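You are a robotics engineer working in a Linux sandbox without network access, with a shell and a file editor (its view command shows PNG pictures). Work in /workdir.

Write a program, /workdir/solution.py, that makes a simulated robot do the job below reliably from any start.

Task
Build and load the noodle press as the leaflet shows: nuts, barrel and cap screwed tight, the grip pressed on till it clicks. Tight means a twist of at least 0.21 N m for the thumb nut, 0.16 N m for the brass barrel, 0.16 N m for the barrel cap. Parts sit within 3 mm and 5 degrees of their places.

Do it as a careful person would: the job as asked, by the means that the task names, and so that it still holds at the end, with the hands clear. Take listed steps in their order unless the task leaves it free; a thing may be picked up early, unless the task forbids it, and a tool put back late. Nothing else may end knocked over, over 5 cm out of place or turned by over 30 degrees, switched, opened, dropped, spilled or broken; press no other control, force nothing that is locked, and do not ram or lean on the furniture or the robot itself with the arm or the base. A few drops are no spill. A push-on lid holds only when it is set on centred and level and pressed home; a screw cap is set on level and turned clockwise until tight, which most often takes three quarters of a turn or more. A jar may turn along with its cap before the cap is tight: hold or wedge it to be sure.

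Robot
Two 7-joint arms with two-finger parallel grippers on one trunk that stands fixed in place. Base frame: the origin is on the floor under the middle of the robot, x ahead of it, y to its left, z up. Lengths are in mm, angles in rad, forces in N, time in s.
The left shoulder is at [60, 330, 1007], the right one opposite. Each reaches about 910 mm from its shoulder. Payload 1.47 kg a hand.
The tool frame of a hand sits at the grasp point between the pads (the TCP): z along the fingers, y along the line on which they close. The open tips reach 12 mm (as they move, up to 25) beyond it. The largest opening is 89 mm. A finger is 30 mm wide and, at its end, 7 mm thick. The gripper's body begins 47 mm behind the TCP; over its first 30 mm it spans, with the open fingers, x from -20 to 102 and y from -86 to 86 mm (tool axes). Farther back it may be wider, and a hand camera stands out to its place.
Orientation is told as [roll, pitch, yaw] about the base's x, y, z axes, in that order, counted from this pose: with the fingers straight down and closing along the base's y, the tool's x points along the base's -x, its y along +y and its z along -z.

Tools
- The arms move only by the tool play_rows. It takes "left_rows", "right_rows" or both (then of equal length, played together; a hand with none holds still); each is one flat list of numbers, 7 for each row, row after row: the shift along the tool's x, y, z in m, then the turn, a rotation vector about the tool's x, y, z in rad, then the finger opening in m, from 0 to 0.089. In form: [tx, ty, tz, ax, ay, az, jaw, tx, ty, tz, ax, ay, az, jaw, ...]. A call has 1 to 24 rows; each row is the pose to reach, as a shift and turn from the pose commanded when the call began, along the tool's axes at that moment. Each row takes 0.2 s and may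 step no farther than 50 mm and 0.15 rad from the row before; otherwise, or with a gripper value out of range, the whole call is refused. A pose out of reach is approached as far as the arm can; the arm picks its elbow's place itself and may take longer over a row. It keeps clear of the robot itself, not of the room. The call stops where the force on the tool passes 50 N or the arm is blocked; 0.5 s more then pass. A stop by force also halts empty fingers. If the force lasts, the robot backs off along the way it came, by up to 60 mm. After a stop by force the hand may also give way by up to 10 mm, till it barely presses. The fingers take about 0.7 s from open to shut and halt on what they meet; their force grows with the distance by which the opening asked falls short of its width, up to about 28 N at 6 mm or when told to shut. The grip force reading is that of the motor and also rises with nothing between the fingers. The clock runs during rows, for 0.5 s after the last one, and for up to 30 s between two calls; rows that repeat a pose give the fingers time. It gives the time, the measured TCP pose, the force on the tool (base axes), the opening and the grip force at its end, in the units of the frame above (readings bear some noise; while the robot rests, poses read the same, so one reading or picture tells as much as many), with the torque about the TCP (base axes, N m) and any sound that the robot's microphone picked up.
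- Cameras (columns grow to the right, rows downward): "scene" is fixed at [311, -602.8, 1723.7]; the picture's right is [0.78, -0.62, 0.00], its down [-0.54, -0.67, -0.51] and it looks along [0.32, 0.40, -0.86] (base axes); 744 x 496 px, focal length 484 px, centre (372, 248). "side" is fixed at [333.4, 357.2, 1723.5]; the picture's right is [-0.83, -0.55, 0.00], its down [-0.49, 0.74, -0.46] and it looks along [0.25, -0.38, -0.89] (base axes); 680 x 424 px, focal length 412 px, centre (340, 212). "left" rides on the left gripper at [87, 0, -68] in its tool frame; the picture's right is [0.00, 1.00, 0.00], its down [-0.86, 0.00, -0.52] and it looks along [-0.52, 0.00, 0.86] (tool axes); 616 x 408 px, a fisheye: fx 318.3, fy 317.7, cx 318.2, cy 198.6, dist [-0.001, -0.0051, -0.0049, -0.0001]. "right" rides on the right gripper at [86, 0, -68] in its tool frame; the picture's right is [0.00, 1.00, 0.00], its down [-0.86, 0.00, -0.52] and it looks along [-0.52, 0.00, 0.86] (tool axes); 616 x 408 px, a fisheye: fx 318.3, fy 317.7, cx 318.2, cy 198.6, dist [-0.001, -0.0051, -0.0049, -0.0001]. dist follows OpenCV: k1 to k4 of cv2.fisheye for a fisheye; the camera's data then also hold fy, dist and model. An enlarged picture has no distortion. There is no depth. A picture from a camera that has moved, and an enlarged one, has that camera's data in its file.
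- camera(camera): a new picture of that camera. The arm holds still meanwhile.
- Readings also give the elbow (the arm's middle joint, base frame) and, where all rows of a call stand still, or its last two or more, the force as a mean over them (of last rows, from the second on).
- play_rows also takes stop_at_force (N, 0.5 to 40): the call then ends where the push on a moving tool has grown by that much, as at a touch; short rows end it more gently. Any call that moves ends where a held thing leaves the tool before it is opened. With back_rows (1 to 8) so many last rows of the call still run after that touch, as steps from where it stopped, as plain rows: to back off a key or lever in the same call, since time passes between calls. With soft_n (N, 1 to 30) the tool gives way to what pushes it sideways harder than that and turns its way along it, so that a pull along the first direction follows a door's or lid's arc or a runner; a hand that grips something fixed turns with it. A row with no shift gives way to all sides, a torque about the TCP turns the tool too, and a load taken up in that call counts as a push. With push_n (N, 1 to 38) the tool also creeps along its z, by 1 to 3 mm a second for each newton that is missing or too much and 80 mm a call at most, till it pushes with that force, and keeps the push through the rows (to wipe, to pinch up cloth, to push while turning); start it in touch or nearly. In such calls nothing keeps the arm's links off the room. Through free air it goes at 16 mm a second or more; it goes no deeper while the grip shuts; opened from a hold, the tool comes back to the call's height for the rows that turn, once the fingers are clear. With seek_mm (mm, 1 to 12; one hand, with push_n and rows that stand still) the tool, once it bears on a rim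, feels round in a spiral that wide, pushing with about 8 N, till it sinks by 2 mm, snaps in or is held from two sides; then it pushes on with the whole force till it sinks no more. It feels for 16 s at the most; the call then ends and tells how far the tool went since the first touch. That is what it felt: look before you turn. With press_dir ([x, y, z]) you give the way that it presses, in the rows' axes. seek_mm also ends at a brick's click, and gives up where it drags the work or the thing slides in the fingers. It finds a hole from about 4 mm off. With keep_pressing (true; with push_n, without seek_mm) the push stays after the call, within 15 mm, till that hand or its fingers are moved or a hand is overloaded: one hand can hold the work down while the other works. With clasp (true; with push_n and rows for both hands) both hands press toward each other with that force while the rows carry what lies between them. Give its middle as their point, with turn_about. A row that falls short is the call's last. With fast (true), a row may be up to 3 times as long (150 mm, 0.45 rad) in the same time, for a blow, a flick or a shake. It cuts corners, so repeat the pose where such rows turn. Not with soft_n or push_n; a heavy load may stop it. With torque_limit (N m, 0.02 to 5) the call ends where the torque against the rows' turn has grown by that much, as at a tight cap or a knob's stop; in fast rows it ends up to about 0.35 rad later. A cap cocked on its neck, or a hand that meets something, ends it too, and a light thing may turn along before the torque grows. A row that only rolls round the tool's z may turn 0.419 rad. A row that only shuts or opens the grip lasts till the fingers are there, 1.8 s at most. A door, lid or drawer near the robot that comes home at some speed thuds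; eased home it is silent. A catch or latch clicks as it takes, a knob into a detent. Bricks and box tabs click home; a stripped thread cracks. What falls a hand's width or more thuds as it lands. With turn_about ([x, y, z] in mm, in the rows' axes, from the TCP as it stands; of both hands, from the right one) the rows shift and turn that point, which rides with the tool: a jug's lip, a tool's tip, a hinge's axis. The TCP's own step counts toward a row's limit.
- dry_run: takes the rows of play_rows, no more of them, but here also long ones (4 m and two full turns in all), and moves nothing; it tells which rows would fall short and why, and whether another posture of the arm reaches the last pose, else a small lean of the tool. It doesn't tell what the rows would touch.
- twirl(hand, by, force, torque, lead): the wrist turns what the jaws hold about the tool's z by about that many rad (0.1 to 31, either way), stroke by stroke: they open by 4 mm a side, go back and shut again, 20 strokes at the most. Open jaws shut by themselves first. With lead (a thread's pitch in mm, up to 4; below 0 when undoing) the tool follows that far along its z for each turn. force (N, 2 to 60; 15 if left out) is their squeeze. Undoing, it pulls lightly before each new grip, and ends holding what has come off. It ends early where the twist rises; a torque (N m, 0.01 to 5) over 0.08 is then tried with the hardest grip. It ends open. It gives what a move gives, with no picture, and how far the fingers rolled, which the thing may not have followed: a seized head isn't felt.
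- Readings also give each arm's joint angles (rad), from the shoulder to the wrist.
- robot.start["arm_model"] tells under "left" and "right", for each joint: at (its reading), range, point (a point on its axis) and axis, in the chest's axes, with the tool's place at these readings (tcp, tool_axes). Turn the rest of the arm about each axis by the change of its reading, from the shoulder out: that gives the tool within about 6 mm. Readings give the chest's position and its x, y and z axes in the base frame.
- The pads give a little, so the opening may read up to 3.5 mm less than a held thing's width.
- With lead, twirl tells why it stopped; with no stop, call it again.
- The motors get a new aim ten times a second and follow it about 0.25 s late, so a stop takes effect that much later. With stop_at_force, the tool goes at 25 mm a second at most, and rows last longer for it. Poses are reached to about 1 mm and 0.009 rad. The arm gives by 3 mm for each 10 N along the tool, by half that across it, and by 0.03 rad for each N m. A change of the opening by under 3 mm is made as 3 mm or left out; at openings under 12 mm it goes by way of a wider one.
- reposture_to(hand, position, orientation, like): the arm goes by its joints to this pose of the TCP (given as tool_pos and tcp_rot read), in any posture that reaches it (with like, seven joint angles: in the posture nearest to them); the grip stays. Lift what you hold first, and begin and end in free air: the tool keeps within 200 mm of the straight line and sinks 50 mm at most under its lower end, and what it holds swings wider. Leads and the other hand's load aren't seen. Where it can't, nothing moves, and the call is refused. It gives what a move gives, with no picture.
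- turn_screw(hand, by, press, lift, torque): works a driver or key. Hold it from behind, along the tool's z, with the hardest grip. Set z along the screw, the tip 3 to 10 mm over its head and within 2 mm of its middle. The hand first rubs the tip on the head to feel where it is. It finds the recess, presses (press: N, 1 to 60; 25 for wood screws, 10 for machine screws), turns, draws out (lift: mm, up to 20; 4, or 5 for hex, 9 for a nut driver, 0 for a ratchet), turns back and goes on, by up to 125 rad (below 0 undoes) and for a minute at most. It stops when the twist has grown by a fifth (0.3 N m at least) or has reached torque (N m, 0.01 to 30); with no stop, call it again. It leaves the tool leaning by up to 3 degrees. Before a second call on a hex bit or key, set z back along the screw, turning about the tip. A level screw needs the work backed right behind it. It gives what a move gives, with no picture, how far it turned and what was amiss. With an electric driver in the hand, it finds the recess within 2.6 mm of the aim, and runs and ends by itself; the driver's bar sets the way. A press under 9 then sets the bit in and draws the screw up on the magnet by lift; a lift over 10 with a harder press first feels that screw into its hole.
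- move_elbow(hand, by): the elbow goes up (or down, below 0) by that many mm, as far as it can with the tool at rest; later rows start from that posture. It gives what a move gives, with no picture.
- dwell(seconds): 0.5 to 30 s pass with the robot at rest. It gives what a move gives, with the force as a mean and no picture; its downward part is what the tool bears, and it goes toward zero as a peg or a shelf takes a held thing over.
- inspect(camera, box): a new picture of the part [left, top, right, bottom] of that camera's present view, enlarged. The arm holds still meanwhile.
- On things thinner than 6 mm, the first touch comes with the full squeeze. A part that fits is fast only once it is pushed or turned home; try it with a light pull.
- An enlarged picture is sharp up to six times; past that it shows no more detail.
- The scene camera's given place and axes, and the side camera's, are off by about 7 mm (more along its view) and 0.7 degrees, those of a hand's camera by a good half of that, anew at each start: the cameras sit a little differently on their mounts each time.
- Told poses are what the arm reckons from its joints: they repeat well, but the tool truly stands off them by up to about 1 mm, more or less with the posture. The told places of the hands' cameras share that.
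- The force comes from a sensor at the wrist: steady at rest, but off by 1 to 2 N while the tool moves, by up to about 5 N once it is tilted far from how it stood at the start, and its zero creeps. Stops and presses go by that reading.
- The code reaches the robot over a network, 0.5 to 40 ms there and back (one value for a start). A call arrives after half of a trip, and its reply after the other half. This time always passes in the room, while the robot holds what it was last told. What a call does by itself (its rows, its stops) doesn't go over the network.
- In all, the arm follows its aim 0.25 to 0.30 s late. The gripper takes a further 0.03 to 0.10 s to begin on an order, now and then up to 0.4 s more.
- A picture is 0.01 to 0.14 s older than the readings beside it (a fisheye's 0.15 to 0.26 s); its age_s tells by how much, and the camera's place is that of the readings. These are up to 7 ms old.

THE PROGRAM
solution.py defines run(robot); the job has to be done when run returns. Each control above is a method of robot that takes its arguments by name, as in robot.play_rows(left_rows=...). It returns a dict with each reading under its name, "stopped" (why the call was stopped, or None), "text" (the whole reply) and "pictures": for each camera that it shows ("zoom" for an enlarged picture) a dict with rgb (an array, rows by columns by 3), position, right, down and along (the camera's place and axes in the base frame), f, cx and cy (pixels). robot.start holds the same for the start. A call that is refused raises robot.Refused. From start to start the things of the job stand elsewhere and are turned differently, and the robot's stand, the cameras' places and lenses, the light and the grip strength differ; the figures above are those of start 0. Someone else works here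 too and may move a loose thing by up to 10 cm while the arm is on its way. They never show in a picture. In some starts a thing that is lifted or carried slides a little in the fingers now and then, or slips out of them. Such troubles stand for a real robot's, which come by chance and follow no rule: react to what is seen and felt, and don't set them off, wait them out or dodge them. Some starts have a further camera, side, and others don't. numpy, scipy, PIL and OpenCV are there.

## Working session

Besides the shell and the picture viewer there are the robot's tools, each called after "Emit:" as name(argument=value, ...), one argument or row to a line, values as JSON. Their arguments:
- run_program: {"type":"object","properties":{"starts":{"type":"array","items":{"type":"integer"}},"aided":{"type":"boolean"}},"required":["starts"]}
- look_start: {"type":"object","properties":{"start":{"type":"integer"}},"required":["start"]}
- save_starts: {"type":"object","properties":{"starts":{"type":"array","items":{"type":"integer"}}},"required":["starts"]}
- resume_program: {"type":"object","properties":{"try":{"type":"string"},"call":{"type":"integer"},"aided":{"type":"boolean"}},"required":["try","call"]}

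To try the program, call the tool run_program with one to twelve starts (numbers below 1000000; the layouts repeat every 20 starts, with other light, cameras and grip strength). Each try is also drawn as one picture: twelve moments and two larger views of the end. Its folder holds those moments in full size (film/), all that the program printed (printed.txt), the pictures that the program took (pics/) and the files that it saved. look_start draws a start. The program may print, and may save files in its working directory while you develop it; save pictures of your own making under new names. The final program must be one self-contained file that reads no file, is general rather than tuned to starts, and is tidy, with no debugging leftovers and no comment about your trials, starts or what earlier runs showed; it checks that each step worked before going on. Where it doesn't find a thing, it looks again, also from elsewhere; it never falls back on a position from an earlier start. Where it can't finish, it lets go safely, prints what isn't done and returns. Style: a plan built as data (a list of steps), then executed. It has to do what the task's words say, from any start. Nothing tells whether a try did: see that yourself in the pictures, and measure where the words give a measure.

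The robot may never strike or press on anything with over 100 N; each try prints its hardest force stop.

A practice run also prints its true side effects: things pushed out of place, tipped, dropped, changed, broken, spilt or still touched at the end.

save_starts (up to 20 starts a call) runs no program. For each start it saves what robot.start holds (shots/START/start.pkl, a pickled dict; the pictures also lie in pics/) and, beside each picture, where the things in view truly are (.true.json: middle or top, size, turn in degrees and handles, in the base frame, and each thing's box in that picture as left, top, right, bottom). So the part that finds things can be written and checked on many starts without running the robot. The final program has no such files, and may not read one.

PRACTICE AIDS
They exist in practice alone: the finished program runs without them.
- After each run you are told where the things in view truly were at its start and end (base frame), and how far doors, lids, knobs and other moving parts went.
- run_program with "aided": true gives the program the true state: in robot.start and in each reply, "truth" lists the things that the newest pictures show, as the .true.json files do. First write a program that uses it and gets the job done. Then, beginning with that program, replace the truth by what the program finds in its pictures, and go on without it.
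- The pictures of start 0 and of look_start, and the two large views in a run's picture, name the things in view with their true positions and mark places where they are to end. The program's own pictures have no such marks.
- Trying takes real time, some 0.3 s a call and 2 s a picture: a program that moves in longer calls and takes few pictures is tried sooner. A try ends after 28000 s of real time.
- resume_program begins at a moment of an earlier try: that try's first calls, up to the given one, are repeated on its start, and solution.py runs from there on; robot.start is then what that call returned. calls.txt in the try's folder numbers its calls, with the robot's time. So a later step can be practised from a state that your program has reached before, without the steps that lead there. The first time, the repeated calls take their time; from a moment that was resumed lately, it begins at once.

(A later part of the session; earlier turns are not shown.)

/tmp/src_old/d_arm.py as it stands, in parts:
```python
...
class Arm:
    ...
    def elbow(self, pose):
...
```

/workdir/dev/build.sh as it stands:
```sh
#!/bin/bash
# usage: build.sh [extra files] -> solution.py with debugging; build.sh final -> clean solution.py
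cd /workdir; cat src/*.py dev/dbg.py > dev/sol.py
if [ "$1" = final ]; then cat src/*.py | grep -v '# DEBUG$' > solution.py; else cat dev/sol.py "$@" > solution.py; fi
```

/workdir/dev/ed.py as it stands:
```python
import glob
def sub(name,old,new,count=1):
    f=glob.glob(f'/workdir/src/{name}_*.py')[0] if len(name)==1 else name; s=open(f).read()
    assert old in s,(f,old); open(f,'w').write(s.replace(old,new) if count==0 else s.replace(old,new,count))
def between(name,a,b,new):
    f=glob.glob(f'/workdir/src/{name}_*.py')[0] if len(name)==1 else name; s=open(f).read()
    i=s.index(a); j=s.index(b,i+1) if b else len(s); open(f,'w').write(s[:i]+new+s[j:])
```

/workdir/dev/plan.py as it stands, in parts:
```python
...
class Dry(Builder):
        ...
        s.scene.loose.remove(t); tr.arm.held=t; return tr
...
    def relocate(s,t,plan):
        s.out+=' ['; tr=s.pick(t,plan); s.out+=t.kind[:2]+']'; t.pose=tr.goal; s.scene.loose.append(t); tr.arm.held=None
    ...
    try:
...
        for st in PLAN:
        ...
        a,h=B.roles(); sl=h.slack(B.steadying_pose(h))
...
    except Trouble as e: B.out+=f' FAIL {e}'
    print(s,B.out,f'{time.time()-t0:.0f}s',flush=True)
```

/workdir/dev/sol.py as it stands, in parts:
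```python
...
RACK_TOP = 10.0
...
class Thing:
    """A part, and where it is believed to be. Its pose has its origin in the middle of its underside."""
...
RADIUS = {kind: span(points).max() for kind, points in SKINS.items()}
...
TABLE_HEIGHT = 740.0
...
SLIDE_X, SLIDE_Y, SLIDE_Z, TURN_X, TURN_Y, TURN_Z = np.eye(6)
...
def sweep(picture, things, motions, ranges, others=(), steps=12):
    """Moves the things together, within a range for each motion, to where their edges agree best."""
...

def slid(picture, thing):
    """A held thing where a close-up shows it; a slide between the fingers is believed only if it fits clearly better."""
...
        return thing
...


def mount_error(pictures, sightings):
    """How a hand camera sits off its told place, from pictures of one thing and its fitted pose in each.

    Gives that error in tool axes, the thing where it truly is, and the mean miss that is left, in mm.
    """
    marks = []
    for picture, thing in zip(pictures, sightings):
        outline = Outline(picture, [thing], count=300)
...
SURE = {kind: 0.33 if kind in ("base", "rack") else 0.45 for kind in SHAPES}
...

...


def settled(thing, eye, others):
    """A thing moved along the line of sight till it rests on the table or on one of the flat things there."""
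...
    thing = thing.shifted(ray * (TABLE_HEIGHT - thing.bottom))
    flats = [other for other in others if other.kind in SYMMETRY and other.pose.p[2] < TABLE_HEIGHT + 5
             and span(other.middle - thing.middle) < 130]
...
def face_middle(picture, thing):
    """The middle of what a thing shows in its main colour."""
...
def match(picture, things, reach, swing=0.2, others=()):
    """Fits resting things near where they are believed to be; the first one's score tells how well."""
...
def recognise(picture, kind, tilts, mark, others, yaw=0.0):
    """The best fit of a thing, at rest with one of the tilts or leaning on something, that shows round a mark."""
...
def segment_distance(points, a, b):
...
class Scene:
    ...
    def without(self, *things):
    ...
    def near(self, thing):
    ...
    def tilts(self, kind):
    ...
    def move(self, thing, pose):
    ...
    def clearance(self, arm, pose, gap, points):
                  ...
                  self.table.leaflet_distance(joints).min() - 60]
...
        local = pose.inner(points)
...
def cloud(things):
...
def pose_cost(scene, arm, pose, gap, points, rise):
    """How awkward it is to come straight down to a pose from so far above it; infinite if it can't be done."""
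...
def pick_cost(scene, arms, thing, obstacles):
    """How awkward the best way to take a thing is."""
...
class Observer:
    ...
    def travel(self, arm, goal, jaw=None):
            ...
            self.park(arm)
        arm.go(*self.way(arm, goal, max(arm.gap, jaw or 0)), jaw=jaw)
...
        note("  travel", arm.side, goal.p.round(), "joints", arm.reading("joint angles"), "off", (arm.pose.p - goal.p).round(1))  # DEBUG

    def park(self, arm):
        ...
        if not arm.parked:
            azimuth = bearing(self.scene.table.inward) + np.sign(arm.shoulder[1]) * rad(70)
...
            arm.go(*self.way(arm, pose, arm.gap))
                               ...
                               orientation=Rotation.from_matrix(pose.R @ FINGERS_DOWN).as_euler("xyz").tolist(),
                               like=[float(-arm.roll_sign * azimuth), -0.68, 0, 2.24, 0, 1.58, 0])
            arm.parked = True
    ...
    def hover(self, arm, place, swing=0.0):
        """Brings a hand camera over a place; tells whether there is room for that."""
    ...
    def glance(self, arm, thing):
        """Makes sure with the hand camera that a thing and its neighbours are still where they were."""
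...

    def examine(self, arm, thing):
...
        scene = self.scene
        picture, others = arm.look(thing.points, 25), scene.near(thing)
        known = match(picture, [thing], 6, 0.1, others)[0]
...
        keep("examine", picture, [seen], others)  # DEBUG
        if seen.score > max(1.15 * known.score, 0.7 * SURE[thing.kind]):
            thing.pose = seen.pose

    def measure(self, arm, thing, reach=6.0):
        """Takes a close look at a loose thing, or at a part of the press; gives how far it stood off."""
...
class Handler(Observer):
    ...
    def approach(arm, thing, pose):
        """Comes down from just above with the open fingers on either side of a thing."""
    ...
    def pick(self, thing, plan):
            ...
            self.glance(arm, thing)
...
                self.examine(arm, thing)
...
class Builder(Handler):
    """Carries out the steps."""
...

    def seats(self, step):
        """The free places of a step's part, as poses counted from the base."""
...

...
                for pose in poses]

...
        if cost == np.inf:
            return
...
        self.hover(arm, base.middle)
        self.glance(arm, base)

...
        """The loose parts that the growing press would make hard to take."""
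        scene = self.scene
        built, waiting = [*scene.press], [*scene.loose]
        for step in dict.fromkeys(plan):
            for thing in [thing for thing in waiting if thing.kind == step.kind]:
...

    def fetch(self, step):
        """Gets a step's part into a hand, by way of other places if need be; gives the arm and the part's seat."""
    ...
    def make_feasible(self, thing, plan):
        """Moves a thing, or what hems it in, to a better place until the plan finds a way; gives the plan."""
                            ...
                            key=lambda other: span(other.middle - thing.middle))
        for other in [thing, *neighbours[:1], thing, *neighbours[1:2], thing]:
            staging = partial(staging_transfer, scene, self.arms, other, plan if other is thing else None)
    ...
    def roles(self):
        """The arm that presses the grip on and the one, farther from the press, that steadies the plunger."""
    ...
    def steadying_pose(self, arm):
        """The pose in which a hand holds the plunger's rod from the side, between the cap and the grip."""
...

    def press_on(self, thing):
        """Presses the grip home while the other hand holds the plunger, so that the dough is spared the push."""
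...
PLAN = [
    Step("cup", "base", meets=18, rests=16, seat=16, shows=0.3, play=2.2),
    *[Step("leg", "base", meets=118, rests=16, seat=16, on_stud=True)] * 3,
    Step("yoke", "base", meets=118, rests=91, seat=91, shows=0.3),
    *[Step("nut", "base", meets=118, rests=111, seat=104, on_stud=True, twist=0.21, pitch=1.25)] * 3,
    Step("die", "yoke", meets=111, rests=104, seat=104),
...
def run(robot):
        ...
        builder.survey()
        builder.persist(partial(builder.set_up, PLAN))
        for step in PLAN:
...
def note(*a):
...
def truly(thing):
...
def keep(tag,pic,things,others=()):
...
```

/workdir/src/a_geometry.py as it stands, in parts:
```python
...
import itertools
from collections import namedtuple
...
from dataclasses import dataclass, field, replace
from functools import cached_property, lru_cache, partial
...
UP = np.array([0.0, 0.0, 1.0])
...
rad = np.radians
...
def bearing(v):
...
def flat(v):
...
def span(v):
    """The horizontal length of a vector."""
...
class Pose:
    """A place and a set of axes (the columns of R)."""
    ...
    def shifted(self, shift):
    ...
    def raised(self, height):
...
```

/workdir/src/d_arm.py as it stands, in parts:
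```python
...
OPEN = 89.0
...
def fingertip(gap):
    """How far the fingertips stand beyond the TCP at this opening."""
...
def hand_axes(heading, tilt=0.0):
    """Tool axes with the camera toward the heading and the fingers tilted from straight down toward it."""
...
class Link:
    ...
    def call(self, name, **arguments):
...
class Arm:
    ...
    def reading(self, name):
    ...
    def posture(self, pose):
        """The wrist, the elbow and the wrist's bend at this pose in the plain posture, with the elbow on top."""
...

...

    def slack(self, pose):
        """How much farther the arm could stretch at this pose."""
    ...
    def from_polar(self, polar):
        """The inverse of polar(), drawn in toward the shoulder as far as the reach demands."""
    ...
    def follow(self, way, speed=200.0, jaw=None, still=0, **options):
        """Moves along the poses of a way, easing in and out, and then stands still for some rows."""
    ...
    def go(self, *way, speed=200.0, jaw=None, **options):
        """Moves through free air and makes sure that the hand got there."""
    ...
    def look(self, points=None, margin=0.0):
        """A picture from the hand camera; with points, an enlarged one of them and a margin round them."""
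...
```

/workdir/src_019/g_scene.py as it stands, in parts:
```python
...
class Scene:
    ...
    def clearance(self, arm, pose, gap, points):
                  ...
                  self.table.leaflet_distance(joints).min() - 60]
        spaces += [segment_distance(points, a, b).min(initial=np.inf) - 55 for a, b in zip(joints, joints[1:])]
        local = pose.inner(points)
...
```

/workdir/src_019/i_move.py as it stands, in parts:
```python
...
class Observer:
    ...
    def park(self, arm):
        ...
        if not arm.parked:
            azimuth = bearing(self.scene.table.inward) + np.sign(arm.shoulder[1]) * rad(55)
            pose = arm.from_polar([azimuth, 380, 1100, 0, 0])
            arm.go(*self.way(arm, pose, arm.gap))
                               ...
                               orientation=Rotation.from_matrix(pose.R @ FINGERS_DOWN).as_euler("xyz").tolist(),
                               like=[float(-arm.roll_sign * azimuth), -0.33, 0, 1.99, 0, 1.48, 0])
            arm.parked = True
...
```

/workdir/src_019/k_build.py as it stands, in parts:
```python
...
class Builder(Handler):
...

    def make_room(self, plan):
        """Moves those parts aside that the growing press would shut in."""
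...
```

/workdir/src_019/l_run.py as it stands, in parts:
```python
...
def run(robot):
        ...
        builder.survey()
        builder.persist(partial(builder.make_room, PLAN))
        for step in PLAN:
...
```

```bash
cd /workdir/dev; export OMP_NUM_THREADS=1; python - <<'E'
from ed import *
between('e','def slid(picture','def mount_error(','''def slid(picture, thing):
    """A held thing where a close-up shows it; a slide between the fingers is believed only if it fits clearly better."""
    fit = partial(snap, picture, motions=np.eye(6), doubts=[0.7, 0.7, 0.7, 0.025, 0.025, 0.03])
    (seen,), found = fit(sweep(picture, [thing], [SLIDE_Z], [24], steps=32))
    if found < 1.5 * fit([thing])[1] + 0.05:
        return thing
    note("  SLID", thing.kind, seen.middle - thing.middle, round(found, 2))  # DEBUG
    return thing.shifted(UP * (seen.middle - thing.middle))


''')
between('f','def settled(thing','    flats = ','''def sight_step(thing, eye):
    """The shift along the line of sight that raises a thing by a millimetre."""
    return (eye - thing.middle) / (eye - thing.middle)[2]


def settled(thing, eye, others):
    """A thing moved along the line of sight till it rests on the table or on one of the flat things there."""
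    ray = sight_step(thing, eye)
    thing = thing.shifted(ray * (TABLE_HEIGHT - thing.bottom))
''')
between('i','    def examine(self','    def measure(','''    def examine(self, arm, thing):
        """Takes a close look at which way up a thing lies and, if it is a leg, whether it stands on the rack."""
        scene = self.scene
        picture, others = arm.look(thing.points, 25), scene.near(thing)
        known = match(picture, [thing], 6, 0.1, others)[0]
        mark, ray = face_middle(picture, known), sight_step(known, picture.pose.p)
        fits = [recognise(picture, thing.kind, scene.tilts(thing.kind), mark, others, bearing(thing.axis))]
        if thing.kind == "leg":
            fits += [match(picture, [known.shifted(ray * (scene.table.z + top - known.bottom))], 6, 0.1, others)[0]
                     for top in (0, RACK_TOP)]
        seen = max(fits, key=lambda fit: fit.score)
        note("  examine", thing.kind, round(known.score, 2), [round(fit.score, 2) for fit in fits], round(np.degrees(seen.tilt)), truly(seen))  # DEBUG
        keep("examine", picture, [seen], others)  # DEBUG
        if seen.score > max(1.15 * known.score, 0.7 * SURE[thing.kind]):
            thing.pose = seen.pose

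''')
sub('j','if thing.kind in self.scene.tumbled:','if thing.kind in (*self.scene.tumbled, "leg"):')
sub('i','''* rad(55)
            pose = arm.from_polar([azimuth, 380, 1100, 0, 0])''','''* rad(70)
            pose = arm.from_polar([azimuth, 280, 1100, 0, 0])''')
sub('i','-0.33, 0, 1.99, 0, 1.48, 0]','-0.68, 0, 2.24, 0, 1.58, 0]')
sub('i','''jaw=jaw)
        note("  travel"''','''jaw=jaw)
        arm.lift_elbow()
        note("  travel"''')
sub('d','''    def slack(self, pose):''','''    def lift_elbow(self):
        """Brings an elbow that has sunk back on top, so that the forearm is where the planning takes it to be."""
        sunk = self.posture(self.pose).elbow[2] - self.reading("elbow")[2]
        if sunk > 15:
            with suppress(Trouble):
                self.link.call("move_elbow", hand=self.side, by=float(sunk))

    def slack(self, pose):''')
sub('a','from collections import namedtuple\n','from collections import namedtuple\nfrom contextlib import suppress\n')
sub('g','''        spaces += [segment_distance(points, a, b).min(initial=np.inf) - 55 for a, b in zip(joints, joints[1:])]''',
'''        spaces += [segment_distance(points, a, b).min(initial=np.inf) - radius
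                   for a, b, radius in zip(joints, joints[1:], (55, 70, 75))]''')
between('k','    def draw_near(self','    def press_on(','')
sub('k','''        if (slack := helper.slack(self.steadying_pose(helper))) < 1:
            self.draw_near(arm, helper, 5 - slack)
''','')
between('k','    def make_room(self','    def fetch(','''    def pushing_poses(self, arm, course):
        """The costs and poses in which the back of an open finger touches the base's rim, to push it along a course."""
        base, points = self.scene.base, cloud(self.scene.things)
        points = points[(points[:, 2] > base.pose.p[2] + 17) | (span(points - base.middle) > RADIUS["base"] + 1)]
        place = base.pose.p - (RADIUS["base"] + OPEN / 2 + 8) * course + UP * (3 + fingertip(OPEN))
        poses = [Pose(place, hand_axes(bearing(course) + side * np.pi / 2)) for side in (-1, 1)]
        return [(sum(pose_cost(self.scene, arm, pose.shifted(-back * course), OPEN, points, 60) for back in (0, 10)), pose)
                for pose in poses]

    def slide_press(self, drawback):
        """Slides the press a little, to where both hands reach it and the drawback is least; if there is such a place."""
        scene, (arm, helper) = self.scene, self.roles()
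        base, present, loose, options = scene.base, scene.base.pose, cloud(scene.loose), []
        for course in map(level, rad(np.arange(0, 360, 15))):
            cost, touch = min(self.pushing_poses(arm, course), key=lambda option: option[0])
            for distance in np.arange(self.leeway, 10, -6) if cost < np.inf else ():
                scene.move(base, present.shifted(distance * course))
                room = span(loose - base.middle).min(initial=np.inf) - RADIUS["base"]
                if room > 8 and helper.slack(self.steadying_pose(helper)) > -1:
                    options.append((0.3 * cost + distance + max(25 - room, 0) + drawback(), distance, course, touch))
            scene.move(base, present)
        cost, distance, course, touch = min(options, key=lambda option: option[0], default=[np.inf] * 4)
        if cost == np.inf:
            return
        note("slide press", round(cost), distance * course)  # DEBUG
        self.travel(arm, touch.shifted(-10 * course).raised(25), OPEN)
        self.approach(arm, base, touch.shifted(-10 * course))
        self.leeway -= distance
        arm.follow([touch.shifted((distance + 1) * course)], 25, still=2, stop_at_force=30)
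        note("  pushed", arm.pose.p - touch.p, arm.force)  # DEBUG
        scene.move(base, present.shifted(flat(arm.pose.p - touch.p)))
        arm.go(arm.pose.shifted(-10 * course), speed=50)
        self.hover(arm, base.middle)
        self.glance(arm, base)

    def shut_in(self, plan):
        """The loose parts that the growing press would make hard to take, with how hard that is now."""
        scene = self.scene
        built, waiting = [*scene.press], [*scene.loose]
        for step in dict.fromkeys(plan):
            for thing in [thing for thing in waiting if thing.kind == step.kind]:
                waiting.remove(thing)
                if (later := pick_cost(scene, self.arms, thing, built + waiting)) > 45:
                    if pick_cost(scene, self.arms, thing, scene.without(thing)) <= later - 12:
                        yield thing
            built += [Thing(step.kind, scene.base.pose @ seat) for seat in self.seats(step)]

    def set_up(self, plan):
        """Brings the press within reach of both hands, and moves those parts aside that it would shut in."""
        scene, (arm, helper) = self.scene, self.roles()
        if not arm.mount_error:
            self.calibrate(arm)
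        if helper.slack(self.steadying_pose(helper)) < -3:
            self.slide_press(float)
        for thing in self.shut_in(plan):
            def hardship():
                return pick_cost(scene, self.arms, thing, scene.without(thing))

            if hardship() > 80 and pick_cost(scene, self.arms, thing, scene.without(thing, *scene.press)) < 65:
                self.slide_press(hardship)
            if hardship() < np.inf:
                self.relocate(thing, partial(staging_transfer, scene, self.arms, thing))

''')
sub('k','''    """Carries out the steps."""
''','''    """Carries out the steps."""
    leeway = 38.0   # how far the press may still be slid
''')
sub('k','that the growing press would make hard to take, with how hard that is now','that the growing press would make hard to take')
sub('l','builder.make_room','builder.set_up')
sub('/workdir/dev/plan.py',"if hasattr(B,'make_room'): B.make_room(PLAN); B.out+=' |'","B.set_up(PLAN); B.out+=' |'")
between('/workdir/dev/plan.py',"        if sl<1:","    except Trouble as e","        if sl<5: B.out+=f' slack {sl:.0f}'\n")
sub('/workdir/dev/plan.py',"    def relocate(s","""    def calibrate(s,arm): pass
    def travel(s,*a):
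        L=sys._getframe(1).f_locals; raise StopIteration(L['distance']*L['course'],L['cost'])
    def slide_press(s,d):
        try: Builder.slide_press(s,d); s.out+=' NOSLIDE'
        except StopIteration as e: s.scene.move(s.scene.base,s.scene.base.pose.shifted(e.args[0])); s.leeway-=span(e.args[0]); s.out+=f' SLIDE {e.args[0].round()} {e.args[1]:.0f}'
    def relocate(s""")
E
./build.sh; time python plan.py 0 1 2 3 4 5 6 7 8 9 10 11 12 13 14 15 16 17 18 19
```

```text
0  | le:l20/34 le:l30/45 nu:l25/25 nu:l25/30 nu~r20:140 [ ba:r0/59(sw-19,-99)ba] [ ba:r50/55(sw101,30)ba] [ gr:r30/37gr] 21s
1  | [ ba:r0/60(sw63,99)ba] [ ba:r50/55(sw-103,-29)ba] slack 3 22s
2  [ ca:r25/159ca] | cu:r5/28 le:l25/39 le:l35/49 nu~r10:140 [ ba:r0/59(sw25,99)ba] [ ba:r50/55(sw-102,-30)ba] 25s
3  | le:l25/38 nu~r10:120 nu:r30/38 [ ba:r50/55(sw-92,-30)ba] 16s
4  | [ cu:r20/37cu] le:l25/39 nu:l25/25 nu~r30:140 [ ba:r0/59(sw-28,-81)ba] [ ba:r50/55(sw-99,-50)ba] ba~r10:160 ca~r10:140 28s
5  | [ cu:r30/48cu] le:l15/28 le:l30/44 nu~r20:140 [ ba:r0/59(sw25,99)ba] [ ba:r50/55(sw-103,-30)ba] [ do:l45/61do] 31s
6  [ do:r40/102do] | le:l15/28 le:l25/39 nu~r20:140 [ ba:r0/60(sw-61,-81)ba] [ ba:r50/55(sw-103,-30)ba] pl:r25/28 24s
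7  | le:l15/28 le:l30/44 nu~r20:100 [ ba:r0/59(sw26,99)ba] [ ba:r50/54(sw-98,-30)ba] ca~r10:140 25s
8  | [ cu:r35/56cu] le:l25/39 le:l35/49 [ nu:r35/73nu] nu~r10:140 [ ba:r0/61(sw80,99)ba] [ ba:r50/55(sw-103,-30)ba] do:r30/36 ca:r20/28 27s
9  | [ cu:r20/38cu] [ yo:l30/50yo] [ ba:r0/60(sw-66,-99)ba] [ ba:r50/55(sw103,30)ba] pl:r35/43 25s
10  [ di:r40/95di] | le:l25/39 le:l35/49 nu~r10:140 [ ba:r20/82(sw-78,107)ba] [ ba:r50/54(sw-99,-30)ba] 25s
11  | [ cu:l35/58cu] le:l20/34 nu~r20:140 [ ba:r0/57(sw2,-81)ba] [ ba:r50/55(sw-102,-30)ba] 27s
12  | [ cu:r30/49cu] le:l25/39 nu:l20/25 nu~r20:100 [ ba:r0/61(sw59,-99)ba] [ ba:r50/55(sw101,48)ba] [ do:l45/58do] [ ca:r30/51ca] 30s
13  | [ cu:r30/54cu] le:l25/39 nu:l25/26 [ ba:r0/64(sw-23,-99)ba] [ ba:r50/55(sw103,30)ba] do:r25/36 22s
14  SLIDE [ 0. 38.  0.] 39 | [ ba:r0/59(sw-15,99)ba] [ ba:r50/55(sw-103,-29)ba] slack -0 23s
15  | cu:r5/26 le:l30/45 [ yo:l20/39yo] nu~l10:120 nu~r20:120 [ ba:r50/55(sw89,30)ba] ba~r10:140 [ ca:r40/74ca] ca~r30:160 27s
16  | cu:r20/71 le:l15/28 nu:l25/25 nu~r10:160 [ ba:r0/60(sw-27,99)ba] [ ba:r50/56(sw-98,-71)ba] pl:r35/41 17s
17  SLIDE [ 8. 31.  0.] 36 | [ ba:r50/59(sw-94,-29)ba] slack -0 18s
18  | le:l15/28 le:l30/44 nu~r20:140 [ nu:l40/50nu] [ ba:r50/54(sw72,30)ba] ca:r20/63 20s
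19  [ do:r35/110do] | [ cu:r30/49cu] le:r25/39 le:l25/39 nu~r10:140 [ ba:r0/60(sw60,99)ba] [ ba:r50/55(sw-99,-30)ba] 27s
real	8m1.939s
user	8m1.152s
sys	0m0.281s
```

```bash
cd /workdir/dev; export OMP_NUM_THREADS=1; python - <<'E'
from ed import *
sub('k','''    def slide_press(self, drawback):
        """Slides the press a little, to where both hands reach it and the drawback is least; if there is such a place."""''','''    def slide_press(self, drawback=lambda: 0):
        """Slides the press a little, if there is room, to where both hands reach it and the drawback is least."""''')
sub('k','''                if room > 8 and helper.slack(self.steadying_pose(helper)) > -1:
                    options.append((0.3 * cost + distance + max(25 - room, 0) + drawback(), distance, course, touch))
''','''                lack = max(25 - room, 0) + 8 * max(-helper.slack(self.steadying_pose(helper)), 0)
                if room > 8:
                    options.append((0.3 * cost + 0.5 * distance + lack + drawback(), distance, course, touch))
''')
sub('k','leeway = 38.0','leeway = 40.0')
between('k','''        for thing in self.shut_in(plan):''','    def fetch(','''        for thing in self.shut_in(plan):
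            self.give_room(thing)
            self.relocate(thing, self.make_feasible(thing, partial(staging_transfer, scene, self.arms, thing)))

''')
sub('k','''    def shut_in(self''','''    def give_room(self, thing):
        """Slides the press away from a thing if it hems that in."""
        def hardship(*spared):
            return pick_cost(self.scene, self.arms, thing, self.scene.without(thing, *spared))

        if hardship() > hardship(*self.scene.press) + 30:
            self.slide_press(hardship)

    def shut_in(self''')
sub('k','''        for other in [thing, *neighbours[:1]''','''        if not plan():
            self.give_room(thing)
        for other in [thing, *neighbours[:1]''')
E
./build.sh; time python plan.py 2 8 14 17
```

```text
2  SLIDE [-6. 21.  0.] 57 [ ca:r25/71ca] | cu:r5/28 le:l20/34 le:l30/44 nu~r10:140 [ ba:r0/59(sw25,99)ba] [ ba:r50/55(sw-102,-30)ba] 39s
8  | [ cu:r35/56cu] le:l25/39 le:l35/49 [ nu:r35/73nu] nu~r10:140 [ ba:r0/61(sw80,99)ba] [ ba:r50/55(sw-103,-30)ba] do:r30/36 ca:r20/28 34s
14  SLIDE [ 0. 40.  0.] 21 | [ ba:r0/59(sw-15,99)ba] [ ba:r50/55(sw-103,-29)ba] slack 1 32s
17  SLIDE [ 9. 33.  0.] 21 | [ ba:r50/59(sw-94,-29)ba] slack 1 26s
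real	2m11.704s
user	2m9.626s
sys	0m0.098s
```

```bash
cd /workdir/dev; export OMP_NUM_THREADS=1; python - <<'E'
from ed import *
sub('k','''            self.relocate(thing, self.make_feasible(thing, partial(staging_transfer, scene, self.arms, thing)))
''','''            staging = self.make_feasible(thing, partial(staging_transfer, scene, self.arms, thing))
            if staging():
                self.relocate(thing, staging)
''')
sub('k','self.slide_press(float)','self.slide_press()')
E
./build.sh; cd ..; python -c "import solution"
```

```text
(no output)
```

Emit:
run_program(
  starts=[114,117,102,101,110,115],
  aided=true,
)

```text
start 114: the program ran to its end; ended at 1466 s after 825 calls; force stops 0; side effects: none; picture: runs/026_start114/film.png
truly, at the start (base frame, mm): press base middle [503.0, -505.0, 799.0], turned 129.0 degrees; catching cup middle [383.0, -658.0, 756.0], turned 10.0 degrees; press yoke middle [721.0, -385.0, 750.0], turned 131.0 degrees; press leg middle [656.0, -116.0, 787.0], turned -133.0 degrees; press leg middle [693.0, -149.0, 787.0], turned -133.0 degrees; press leg middle [730.0, -183.0, 787.0], turned -133.0 degrees; noodle die middle [113.0, -659.0, 748.0], turned 97.0 degrees; dough roll middle [303.0, -741.0, 757.0], turned 37.0 degrees; press plunger middle [430.0, -795.0, 783.0], turned -76.0 degrees; thumb nut middle [600.0, -287.0, 748.0], turned 39.0 degrees; thumb nut middle [788.0, -283.0, 748.0], turned 30.0 degrees; thumb nut middle [470.0, -334.0, 748.0], turned 140.0 degrees; brass barrel middle [307.0, -539.0, 767.0], turned -56.0 degrees; barrel cap middle [196.0, -745.0, 748.0], turned -141.0 degrees; plunger grip middle [350.0, -380.0, 755.0], turned 35.0 degrees
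truly, at the end (base frame, mm): press base middle [501.0, -502.0, 799.0], turned 128.0 degrees; catching cup middle [502.0, -501.0, 772.0], turned -20.0 degrees; press yoke middle [488.0, -512.0, 841.0], turned 128.0 degrees; press leg middle [445.0, -546.0, 793.0], turned -141.0 degrees; press leg middle [491.0, -430.0, 793.0], turned -106.0 degrees; press leg middle [569.0, -528.0, 793.0], turned 178.0 degrees; noodle die middle [502.0, -501.0, 852.0], turned 154.0 degrees; dough roll middle [504.0, -502.0, 878.0], turned 75.0 degrees; press plunger middle [502.0, -501.0, 939.0], turned -27.0 degrees; thumb nut middle [491.0, -430.0, 852.0], turned 0.0 degrees; thumb nut middle [568.0, -528.0, 852.0], turned -15.0 degrees; thumb nut middle [445.0, -546.0, 852.0], turned 99.0 degrees; brass barrel middle [502.0, -501.0, 882.0], turned 130.0 degrees; barrel cap middle [502.0, -501.0, 918.0], turned 96.0 degrees; plunger grip middle [502.0, -501.0, 987.0], turned 26.0 degrees
trouble: the right arm did not arrive: stopped in row 5 (right hand): the held thing left the tool; the commanded pose is now the measured one
trouble: the left arm did not arrive: it fell short
trouble: the left arm did not arrive: it fell short
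trouble: the left arm did not arrive: it fell short
trouble: the left arm did not arrive: it fell short
trouble: the left arm did not arrive: it fell short
trouble: the left arm did not arrive: it fell short
trouble: the left arm did not arrive: it fell short
trouble: the left arm did not arrive: it fell short
Stopped because the left arm did not arrive: it fell short. Not done: grip.

start 117: the program ran to its end; ended at 1445 s after 804 calls; force stops 0; side effects: none; picture: runs/026_start117/film.png
truly, at the start (base frame, mm): press base middle [477.0, -507.0, 799.0], turned -138.0 degrees; catching cup middle [608.0, -611.0, 756.0], turned 139.0 degrees; press yoke middle [663.0, -354.0, 750.0], turned -84.0 degrees; press leg middle [741.0, -168.0, 787.0], turned -155.0 degrees; press leg middle [762.0, -214.0, 787.0], turned -155.0 degrees; press leg middle [783.0, -259.0, 787.0], turned -155.0 degrees; noodle die middle [332.0, -626.0, 748.0], turned -155.0 degrees; dough roll middle [271.0, -701.0, 757.0], turned -19.0 degrees; press plunger middle [360.0, -431.0, 783.0], turned -49.0 degrees; thumb nut middle [505.0, -311.0, 748.0], turned -8.0 degrees; thumb nut middle [572.0, -243.0, 748.0], turned -12.0 degrees; thumb nut middle [624.0, -197.0, 748.0], turned 44.0 degrees; brass barrel middle [152.0, -777.0, 767.0], turned 34.0 degrees; barrel cap middle [503.0, -713.0, 748.0], turned -24.0 degrees; plunger grip middle [236.0, -634.0, 755.0], turned 48.0 degrees
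truly, at the end (base frame, mm): press base middle [477.0, -505.0, 799.0], turned -138.0 degrees; catching cup middle [475.0, -506.0, 772.0], turned 64.0 degrees; press yoke middle [489.0, -519.0, 841.0], turned -138.0 degrees; press leg middle [406.0, -520.0, 793.0], turned -143.0 degrees; press leg middle [525.0, -559.0, 793.0], turned -147.0 degrees; press leg middle [500.0, -437.0, 793.0], turned -177.0 degrees; noodle die middle [477.0, -506.0, 852.0], turned -130.0 degrees; dough roll middle [479.0, -504.0, 878.0], turned 31.0 degrees; press plunger middle [477.0, -506.0, 939.0], turned -62.0 degrees; thumb nut middle [500.0, -437.0, 852.0], turned -37.0 degrees; thumb nut middle [525.0, -559.0, 852.0], turned -59.0 degrees; thumb nut middle [407.0, -520.0, 852.0], turned -16.0 degrees; brass barrel middle [477.0, -506.0, 882.0], turned 122.0 degrees; barrel cap middle [477.0, -506.0, 918.0], turned -133.0 degrees; plunger grip middle [477.0, -506.0, 987.0], turned 81.0 degrees
trouble: the left arm did not arrive: it fell short
trouble: the left arm did not arrive: it fell short
trouble: the left arm did not arrive: it fell short
trouble: the left arm did not arrive: it fell short
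trouble: the left arm did not arrive: it fell short
trouble: the left arm did not arrive: it fell short
trouble: the left arm did not arrive: it fell short
trouble: the left arm did not arrive: it fell short
Stopped because the left arm did not arrive: it fell short. Not done: grip.

start 102: the program ran to its end; ended at 1296 s after 714 calls; force stops 0; side effects: none; picture: runs/026_start102/film.png
truly, at the start (base frame, mm): press base middle [675.0, -150.0, 799.0], turned -90.0 degrees; catching cup middle [794.0, -339.0, 756.0], turned -130.0 degrees; press yoke middle [703.0, 67.0, 750.0], turned -81.0 degrees; press leg middle [616.0, 245.0, 787.0], turned -80.0 degrees; press leg middle [665.0, 253.0, 787.0], turned -80.0 degrees; press leg middle [714.0, 262.0, 787.0], turned -80.0 degrees; noodle die middle [543.0, -101.0, 748.0], turned -107.0 degrees; dough roll middle [789.0, -450.0, 757.0], turned -126.0 degrees; press plunger middle [534.0, -304.0, 783.0], turned 137.0 degrees; thumb nut middle [549.0, 51.0, 748.0], turned -28.0 degrees; thumb nut middle [544.0, 109.0, 748.0], turned 155.0 degrees; thumb nut middle [517.0, 251.0, 748.0], turned -116.0 degrees; brass barrel middle [602.0, -467.0, 767.0], turned 11.0 degrees; barrel cap middle [826.0, -140.0, 748.0], turned -158.0 degrees; plunger grip middle [649.0, -596.0, 755.0], turned 130.0 degrees
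truly, at the end (base frame, mm): press base middle [674.0, -150.0, 799.0], turned -90.0 degrees; catching cup middle [673.0, -151.0, 772.0], turned -45.0 degrees; press yoke middle [691.0, -150.0, 841.0], turned -90.0 degrees; press leg middle [638.0, -88.0, 793.0], turned -107.0 degrees; press leg middle [637.0, -212.0, 793.0], turned 32.0 degrees; press leg middle [746.0, -150.0, 793.0], turned -61.0 degrees; noodle die middle [673.0, -150.0, 852.0], turned -34.0 degrees; dough roll middle [673.0, -150.0, 878.0], turned -108.0 degrees; press plunger middle [672.0, -150.0, 939.0], turned 150.0 degrees; thumb nut middle [637.0, -212.0, 852.0], turned -89.0 degrees; thumb nut middle [638.0, -87.0, 852.0], turned 125.0 degrees; thumb nut middle [746.0, -150.0, 852.0], turned -152.0 degrees; brass barrel middle [673.0, -150.0, 882.0], turned 169.0 degrees; barrel cap middle [826.0, -140.0, 748.0], turned -158.0 degrees; plunger grip middle [649.0, -596.0, 755.0], turned 130.0 degrees; green cruet middle [140.0, -910.0, 797.0], turned -180.0 degrees
trouble: the cup cannot be taken where it lies
trouble: the left arm did not arrive: stopped in row 9 (left hand): the held thing left the tool; the commanded pose is now the measured one
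trouble: the cap cannot be taken where it lies
trouble: the cap cannot be taken where it lies
trouble: the cap cannot be taken where it lies
trouble: the cap cannot be taken where it lies
trouble: the cap cannot be taken where it lies
trouble: the cap cannot be taken where it lies
trouble: the cap cannot be taken where it lies
trouble: the cap cannot be taken where it lies
Stopped because the cap cannot be taken where it lies. Not done: cap, grip.

start 101: the program ran to its end; ended at 1242 s after 727 calls; force stops 0; side effects: none; picture: runs/026_start101/film.png
truly, at the start (base frame, mm): press base middle [422.0, -503.0, 799.0], turned -131.0 degrees; catching cup middle [598.0, -573.0, 756.0], turned 46.0 degrees; press yoke middle [698.0, -447.0, 750.0], turned 149.0 degrees; press leg middle [704.0, -201.0, 787.0], turned -132.0 degrees; press leg middle [741.0, -234.0, 787.0], turned -132.0 degrees; press leg middle [779.0, -267.0, 787.0], turned -132.0 degrees; noodle die middle [567.0, -303.0, 748.0], turned -176.0 degrees; dough roll middle [484.0, -682.0, 757.0], turned -113.0 degrees; press plunger middle [346.0, -785.0, 783.0], turned -135.0 degrees; thumb nut middle [549.0, -399.0, 748.0], turned 56.0 degrees; thumb nut middle [458.0, -321.0, 748.0], turned -163.0 degrees; thumb nut middle [623.0, -170.0, 748.0], turned -30.0 degrees; brass barrel middle [323.0, -669.0, 767.0], turned 12.0 degrees; barrel cap middle [46.0, -660.0, 748.0], turned -152.0 degrees; plunger grip middle [135.0, -760.0, 755.0], turned -110.0 degrees
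truly, at the end (base frame, mm): press base middle [425.0, -501.0, 799.0], turned -133.0 degrees; catching cup middle [425.0, -500.0, 772.0], turned 96.0 degrees; press yoke middle [408.0, -505.0, 841.0], turned 106.0 degrees; press leg middle [442.0, -430.0, 793.0], turned -131.0 degrees; press leg middle [478.0, -549.0, 793.0], turned -127.0 degrees; press leg middle [355.0, -522.0, 793.0], turned -173.0 degrees; noodle die middle [426.0, -500.0, 852.0], turned 153.0 degrees; dough roll middle [427.0, -499.0, 877.0], turned -103.0 degrees; press plunger middle [426.0, -500.0, 937.0], turned -105.0 degrees; thumb nut middle [442.0, -430.0, 852.0], turned 32.0 degrees; thumb nut middle [478.0, -550.0, 852.0], turned 158.0 degrees; thumb nut middle [356.0, -521.0, 852.0], turned -88.0 degrees; brass barrel middle [425.0, -500.0, 882.0], turned -167.0 degrees; barrel cap middle [425.0, -500.0, 918.0], turned 76.0 degrees; plunger grip middle [426.0, -500.0, 984.0], turned -51.0 degrees
trouble: the right arm did not arrive: stopped in row 5 (right hand): the held thing left the tool; the commanded pose is now the measured one

start 110: the program ran to its end; ended at 2122 s after 896 calls; force stops 0; side effects: press grip on the floor; picture: runs/026_start110/film.png
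truly, at the start (base frame, mm): press base middle [675.0, -150.0, 799.0], turned -90.0 degrees; catching cup middle [731.0, -474.0, 756.0], turned 20.0 degrees; press yoke middle [730.0, 79.0, 750.0], turned -145.0 degrees; press leg middle [645.0, 254.0, 787.0], turned -89.0 degrees; press leg middle [695.0, 254.0, 787.0], turned -89.0 degrees; press leg middle [745.0, 255.0, 787.0], turned -89.0 degrees; noodle die middle [858.0, -104.0, 748.0], turned -14.0 degrees; dough roll middle [568.0, -468.0, 757.0], turned -162.0 degrees; press plunger middle [850.0, -292.0, 783.0], turned -172.0 degrees; thumb nut middle [585.0, 78.0, 748.0], turned -117.0 degrees; thumb nut middle [517.0, 72.0, 748.0], turned 117.0 degrees; thumb nut middle [531.0, -11.0, 748.0], turned 28.0 degrees; brass barrel middle [761.0, -308.0, 767.0], turned -70.0 degrees; barrel cap middle [652.0, -352.0, 748.0], turned 101.0 degrees; plunger grip middle [579.0, -573.0, 755.0], turned -131.0 degrees; peg board middle [695.0, 254.0, 754.0], turned -89.0 degrees
truly, at the end (base frame, mm): press base middle [675.0, -150.0, 799.0], turned -90.0 degrees; catching cup middle [674.0, -150.0, 772.0], turned 83.0 degrees; press yoke middle [666.0, -166.0, 841.0], turned 150.0 degrees; press leg middle [639.0, -88.0, 793.0], turned -119.0 degrees; press leg middle [638.0, -212.0, 793.0], turned -160.0 degrees; press leg middle [747.0, -150.0, 793.0], turned -150.0 degrees; dough roll middle [675.0, -148.0, 878.0], turned -127.0 degrees; press plunger middle [676.0, -150.0, 939.0], turned -159.0 degrees; thumb nut middle [747.0, -150.0, 852.0], turned -159.0 degrees; thumb nut middle [639.0, -88.0, 852.0], turned 74.0 degrees; thumb nut middle [639.0, -212.0, 852.0], turned -13.0 degrees; brass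 barrel middle [675.0, -150.0, 882.0], turned 152.0 degrees; barrel cap middle [675.0, -150.0, 918.0], turned -51.0 degrees; plunger grip middle [469.0, -233.0, 19.0], turned -174.0 degrees; green cruet middle [140.0, -910.0, 797.0], turned -180.0 degrees
trouble: the right arm did not arrive: stopped in row 13 (right hand): the held thing left the tool; the commanded pose is now the measured one
trouble: the grip is not where it was
trouble: the grip is not where it was
trouble: the grip is not where it was
trouble: the grip is not where it was
trouble: the grip is not where it was
trouble: the grip is not where it was
trouble: the grip is not where it was
Stopped because the grip is not where it was. Not done: grip.

start 115: the program ran to its end; ended at 1405 s after 828 calls; force stops 0; side effects: none; picture: runs/026_start115/film.png
truly, at the start (base frame, mm): press base middle [704.0, -59.0, 799.0], turned -3.0 degrees; catching cup middle [781.0, -230.0, 756.0], turned 173.0 degrees; press yoke middle [809.0, 166.0, 750.0], turned 104.0 degrees; press leg middle [685.0, 374.0, 787.0], turned -118.0 degrees; press leg middle [729.0, 350.0, 787.0], turned -118.0 degrees; press leg middle [773.0, 327.0, 787.0], turned -118.0 degrees; noodle die middle [517.0, -402.0, 748.0], turned 178.0 degrees; dough roll middle [555.0, -171.0, 757.0], turned -167.0 degrees; press plunger middle [618.0, -458.0, 783.0], turned -32.0 degrees; thumb nut middle [630.0, 173.0, 748.0], turned -41.0 degrees; thumb nut middle [538.0, 119.0, 748.0], turned -118.0 degrees; thumb nut middle [690.0, 98.0, 748.0], turned 76.0 degrees; brass barrel middle [670.0, -274.0, 767.0], turned -105.0 degrees; barrel cap middle [890.0, -396.0, 748.0], turned 10.0 degrees;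 plunger grip middle [530.0, -94.0, 755.0], turned 121.0 degrees
truly, at the end (base frame, mm): press base middle [702.0, -58.0, 799.0], turned -2.0 degrees; catching cup middle [703.0, -58.0, 772.0], turned -167.0 degrees; press yoke middle [703.0, -40.0, 841.0], turned -1.0 degrees; press leg middle [639.0, -92.0, 793.0], turned -152.0 degrees; press leg middle [705.0, 14.0, 793.0], turned -114.0 degrees; press leg middle [763.0, -96.0, 793.0], turned -121.0 degrees; noodle die middle [703.0, -58.0, 852.0], turned -150.0 degrees; dough roll middle [701.0, -56.0, 878.0], turned -166.0 degrees; press plunger middle [703.0, -57.0, 939.0], turned -1.0 degrees; thumb nut middle [705.0, 14.0, 852.0], turned -60.0 degrees; thumb nut middle [639.0, -92.0, 852.0], turned -147.0 degrees; thumb nut middle [764.0, -96.0, 852.0], turned 83.0 degrees; brass barrel middle [702.0, -58.0, 882.0], turned -116.0 degrees; barrel cap middle [702.0, -58.0, 918.0], turned -53.0 degrees; plunger grip middle [703.0, -57.0, 986.0], turned 102.0 degrees; green cruet middle [140.0, -810.0, 797.0], turned -180.0 degrees
```

```bash
cd /workdir; ls; ls runs | tail -30; wc -l src/*.py dev/*.py dev/*.sh
```

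```text
dev
pics
runs
shots
solution.py
src
src_019
start0
019_start80
019_start82
019_start84
019_start85
019_start86
019_start88
019_start90
019_start92
019_start95
019_start96
019_start98
019_start99
020_start84
021_start84
022_start19
022_start2
022_start5
022_start8
023_start84
024_start102
024_start108
024_start114
024_start117
025_start3
026_start101
026_start102
026_start110
026_start114
026_start115
026_start117
   207 src/a_geometry.py
   193 src/b_shapes.py
    75 src/c_table.py
   277 src/d_arm.py
   158 src/e_fit.py
   121 src/f_find.py
   157 src/g_scene.py
   177 src/h_plan.py
   177 src/i_move.py
   162 src/j_hand.py
   385 src/k_build.py
    28 src/l_run.py
     9 dev/c1.py
    29 dev/cal.py
    28 dev/colstat.py
     8 dev/common.py
    40 dev/dbg.py
    28 dev/det.py
    16 dev/det2.py
    23 dev/det3.py
    14 dev/det4.py
    27 dev/drop0.py
    34 dev/dv.py
    24 dev/e1.py
    29 dev/e2.py
    24 dev/e3.py
    39 dev/e4.py
    20 dev/e5.py
    12 dev/e6.py
    29 dev/e7.py
    15 dev/e8.py
     7 dev/ed.py
    26 dev/fitprof.py
    18 dev/h1.py
    28 dev/h2.py
    15 dev/kv.py
    22 dev/layouts.py
    65 dev/lib0.py
    13 dev/m1.py
    13 dev/mont.py
    21 dev/mos.py
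    16 dev/p1.py
    38 dev/plan.py
    25 dev/prof.py
    18 dev/radial.py
  2157 dev/sol.py
    16 dev/top.py
    12 dev/x1.py
     9 dev/x2.py
     4 dev/build.sh
     3 dev/resume.sh
  5091 total
```

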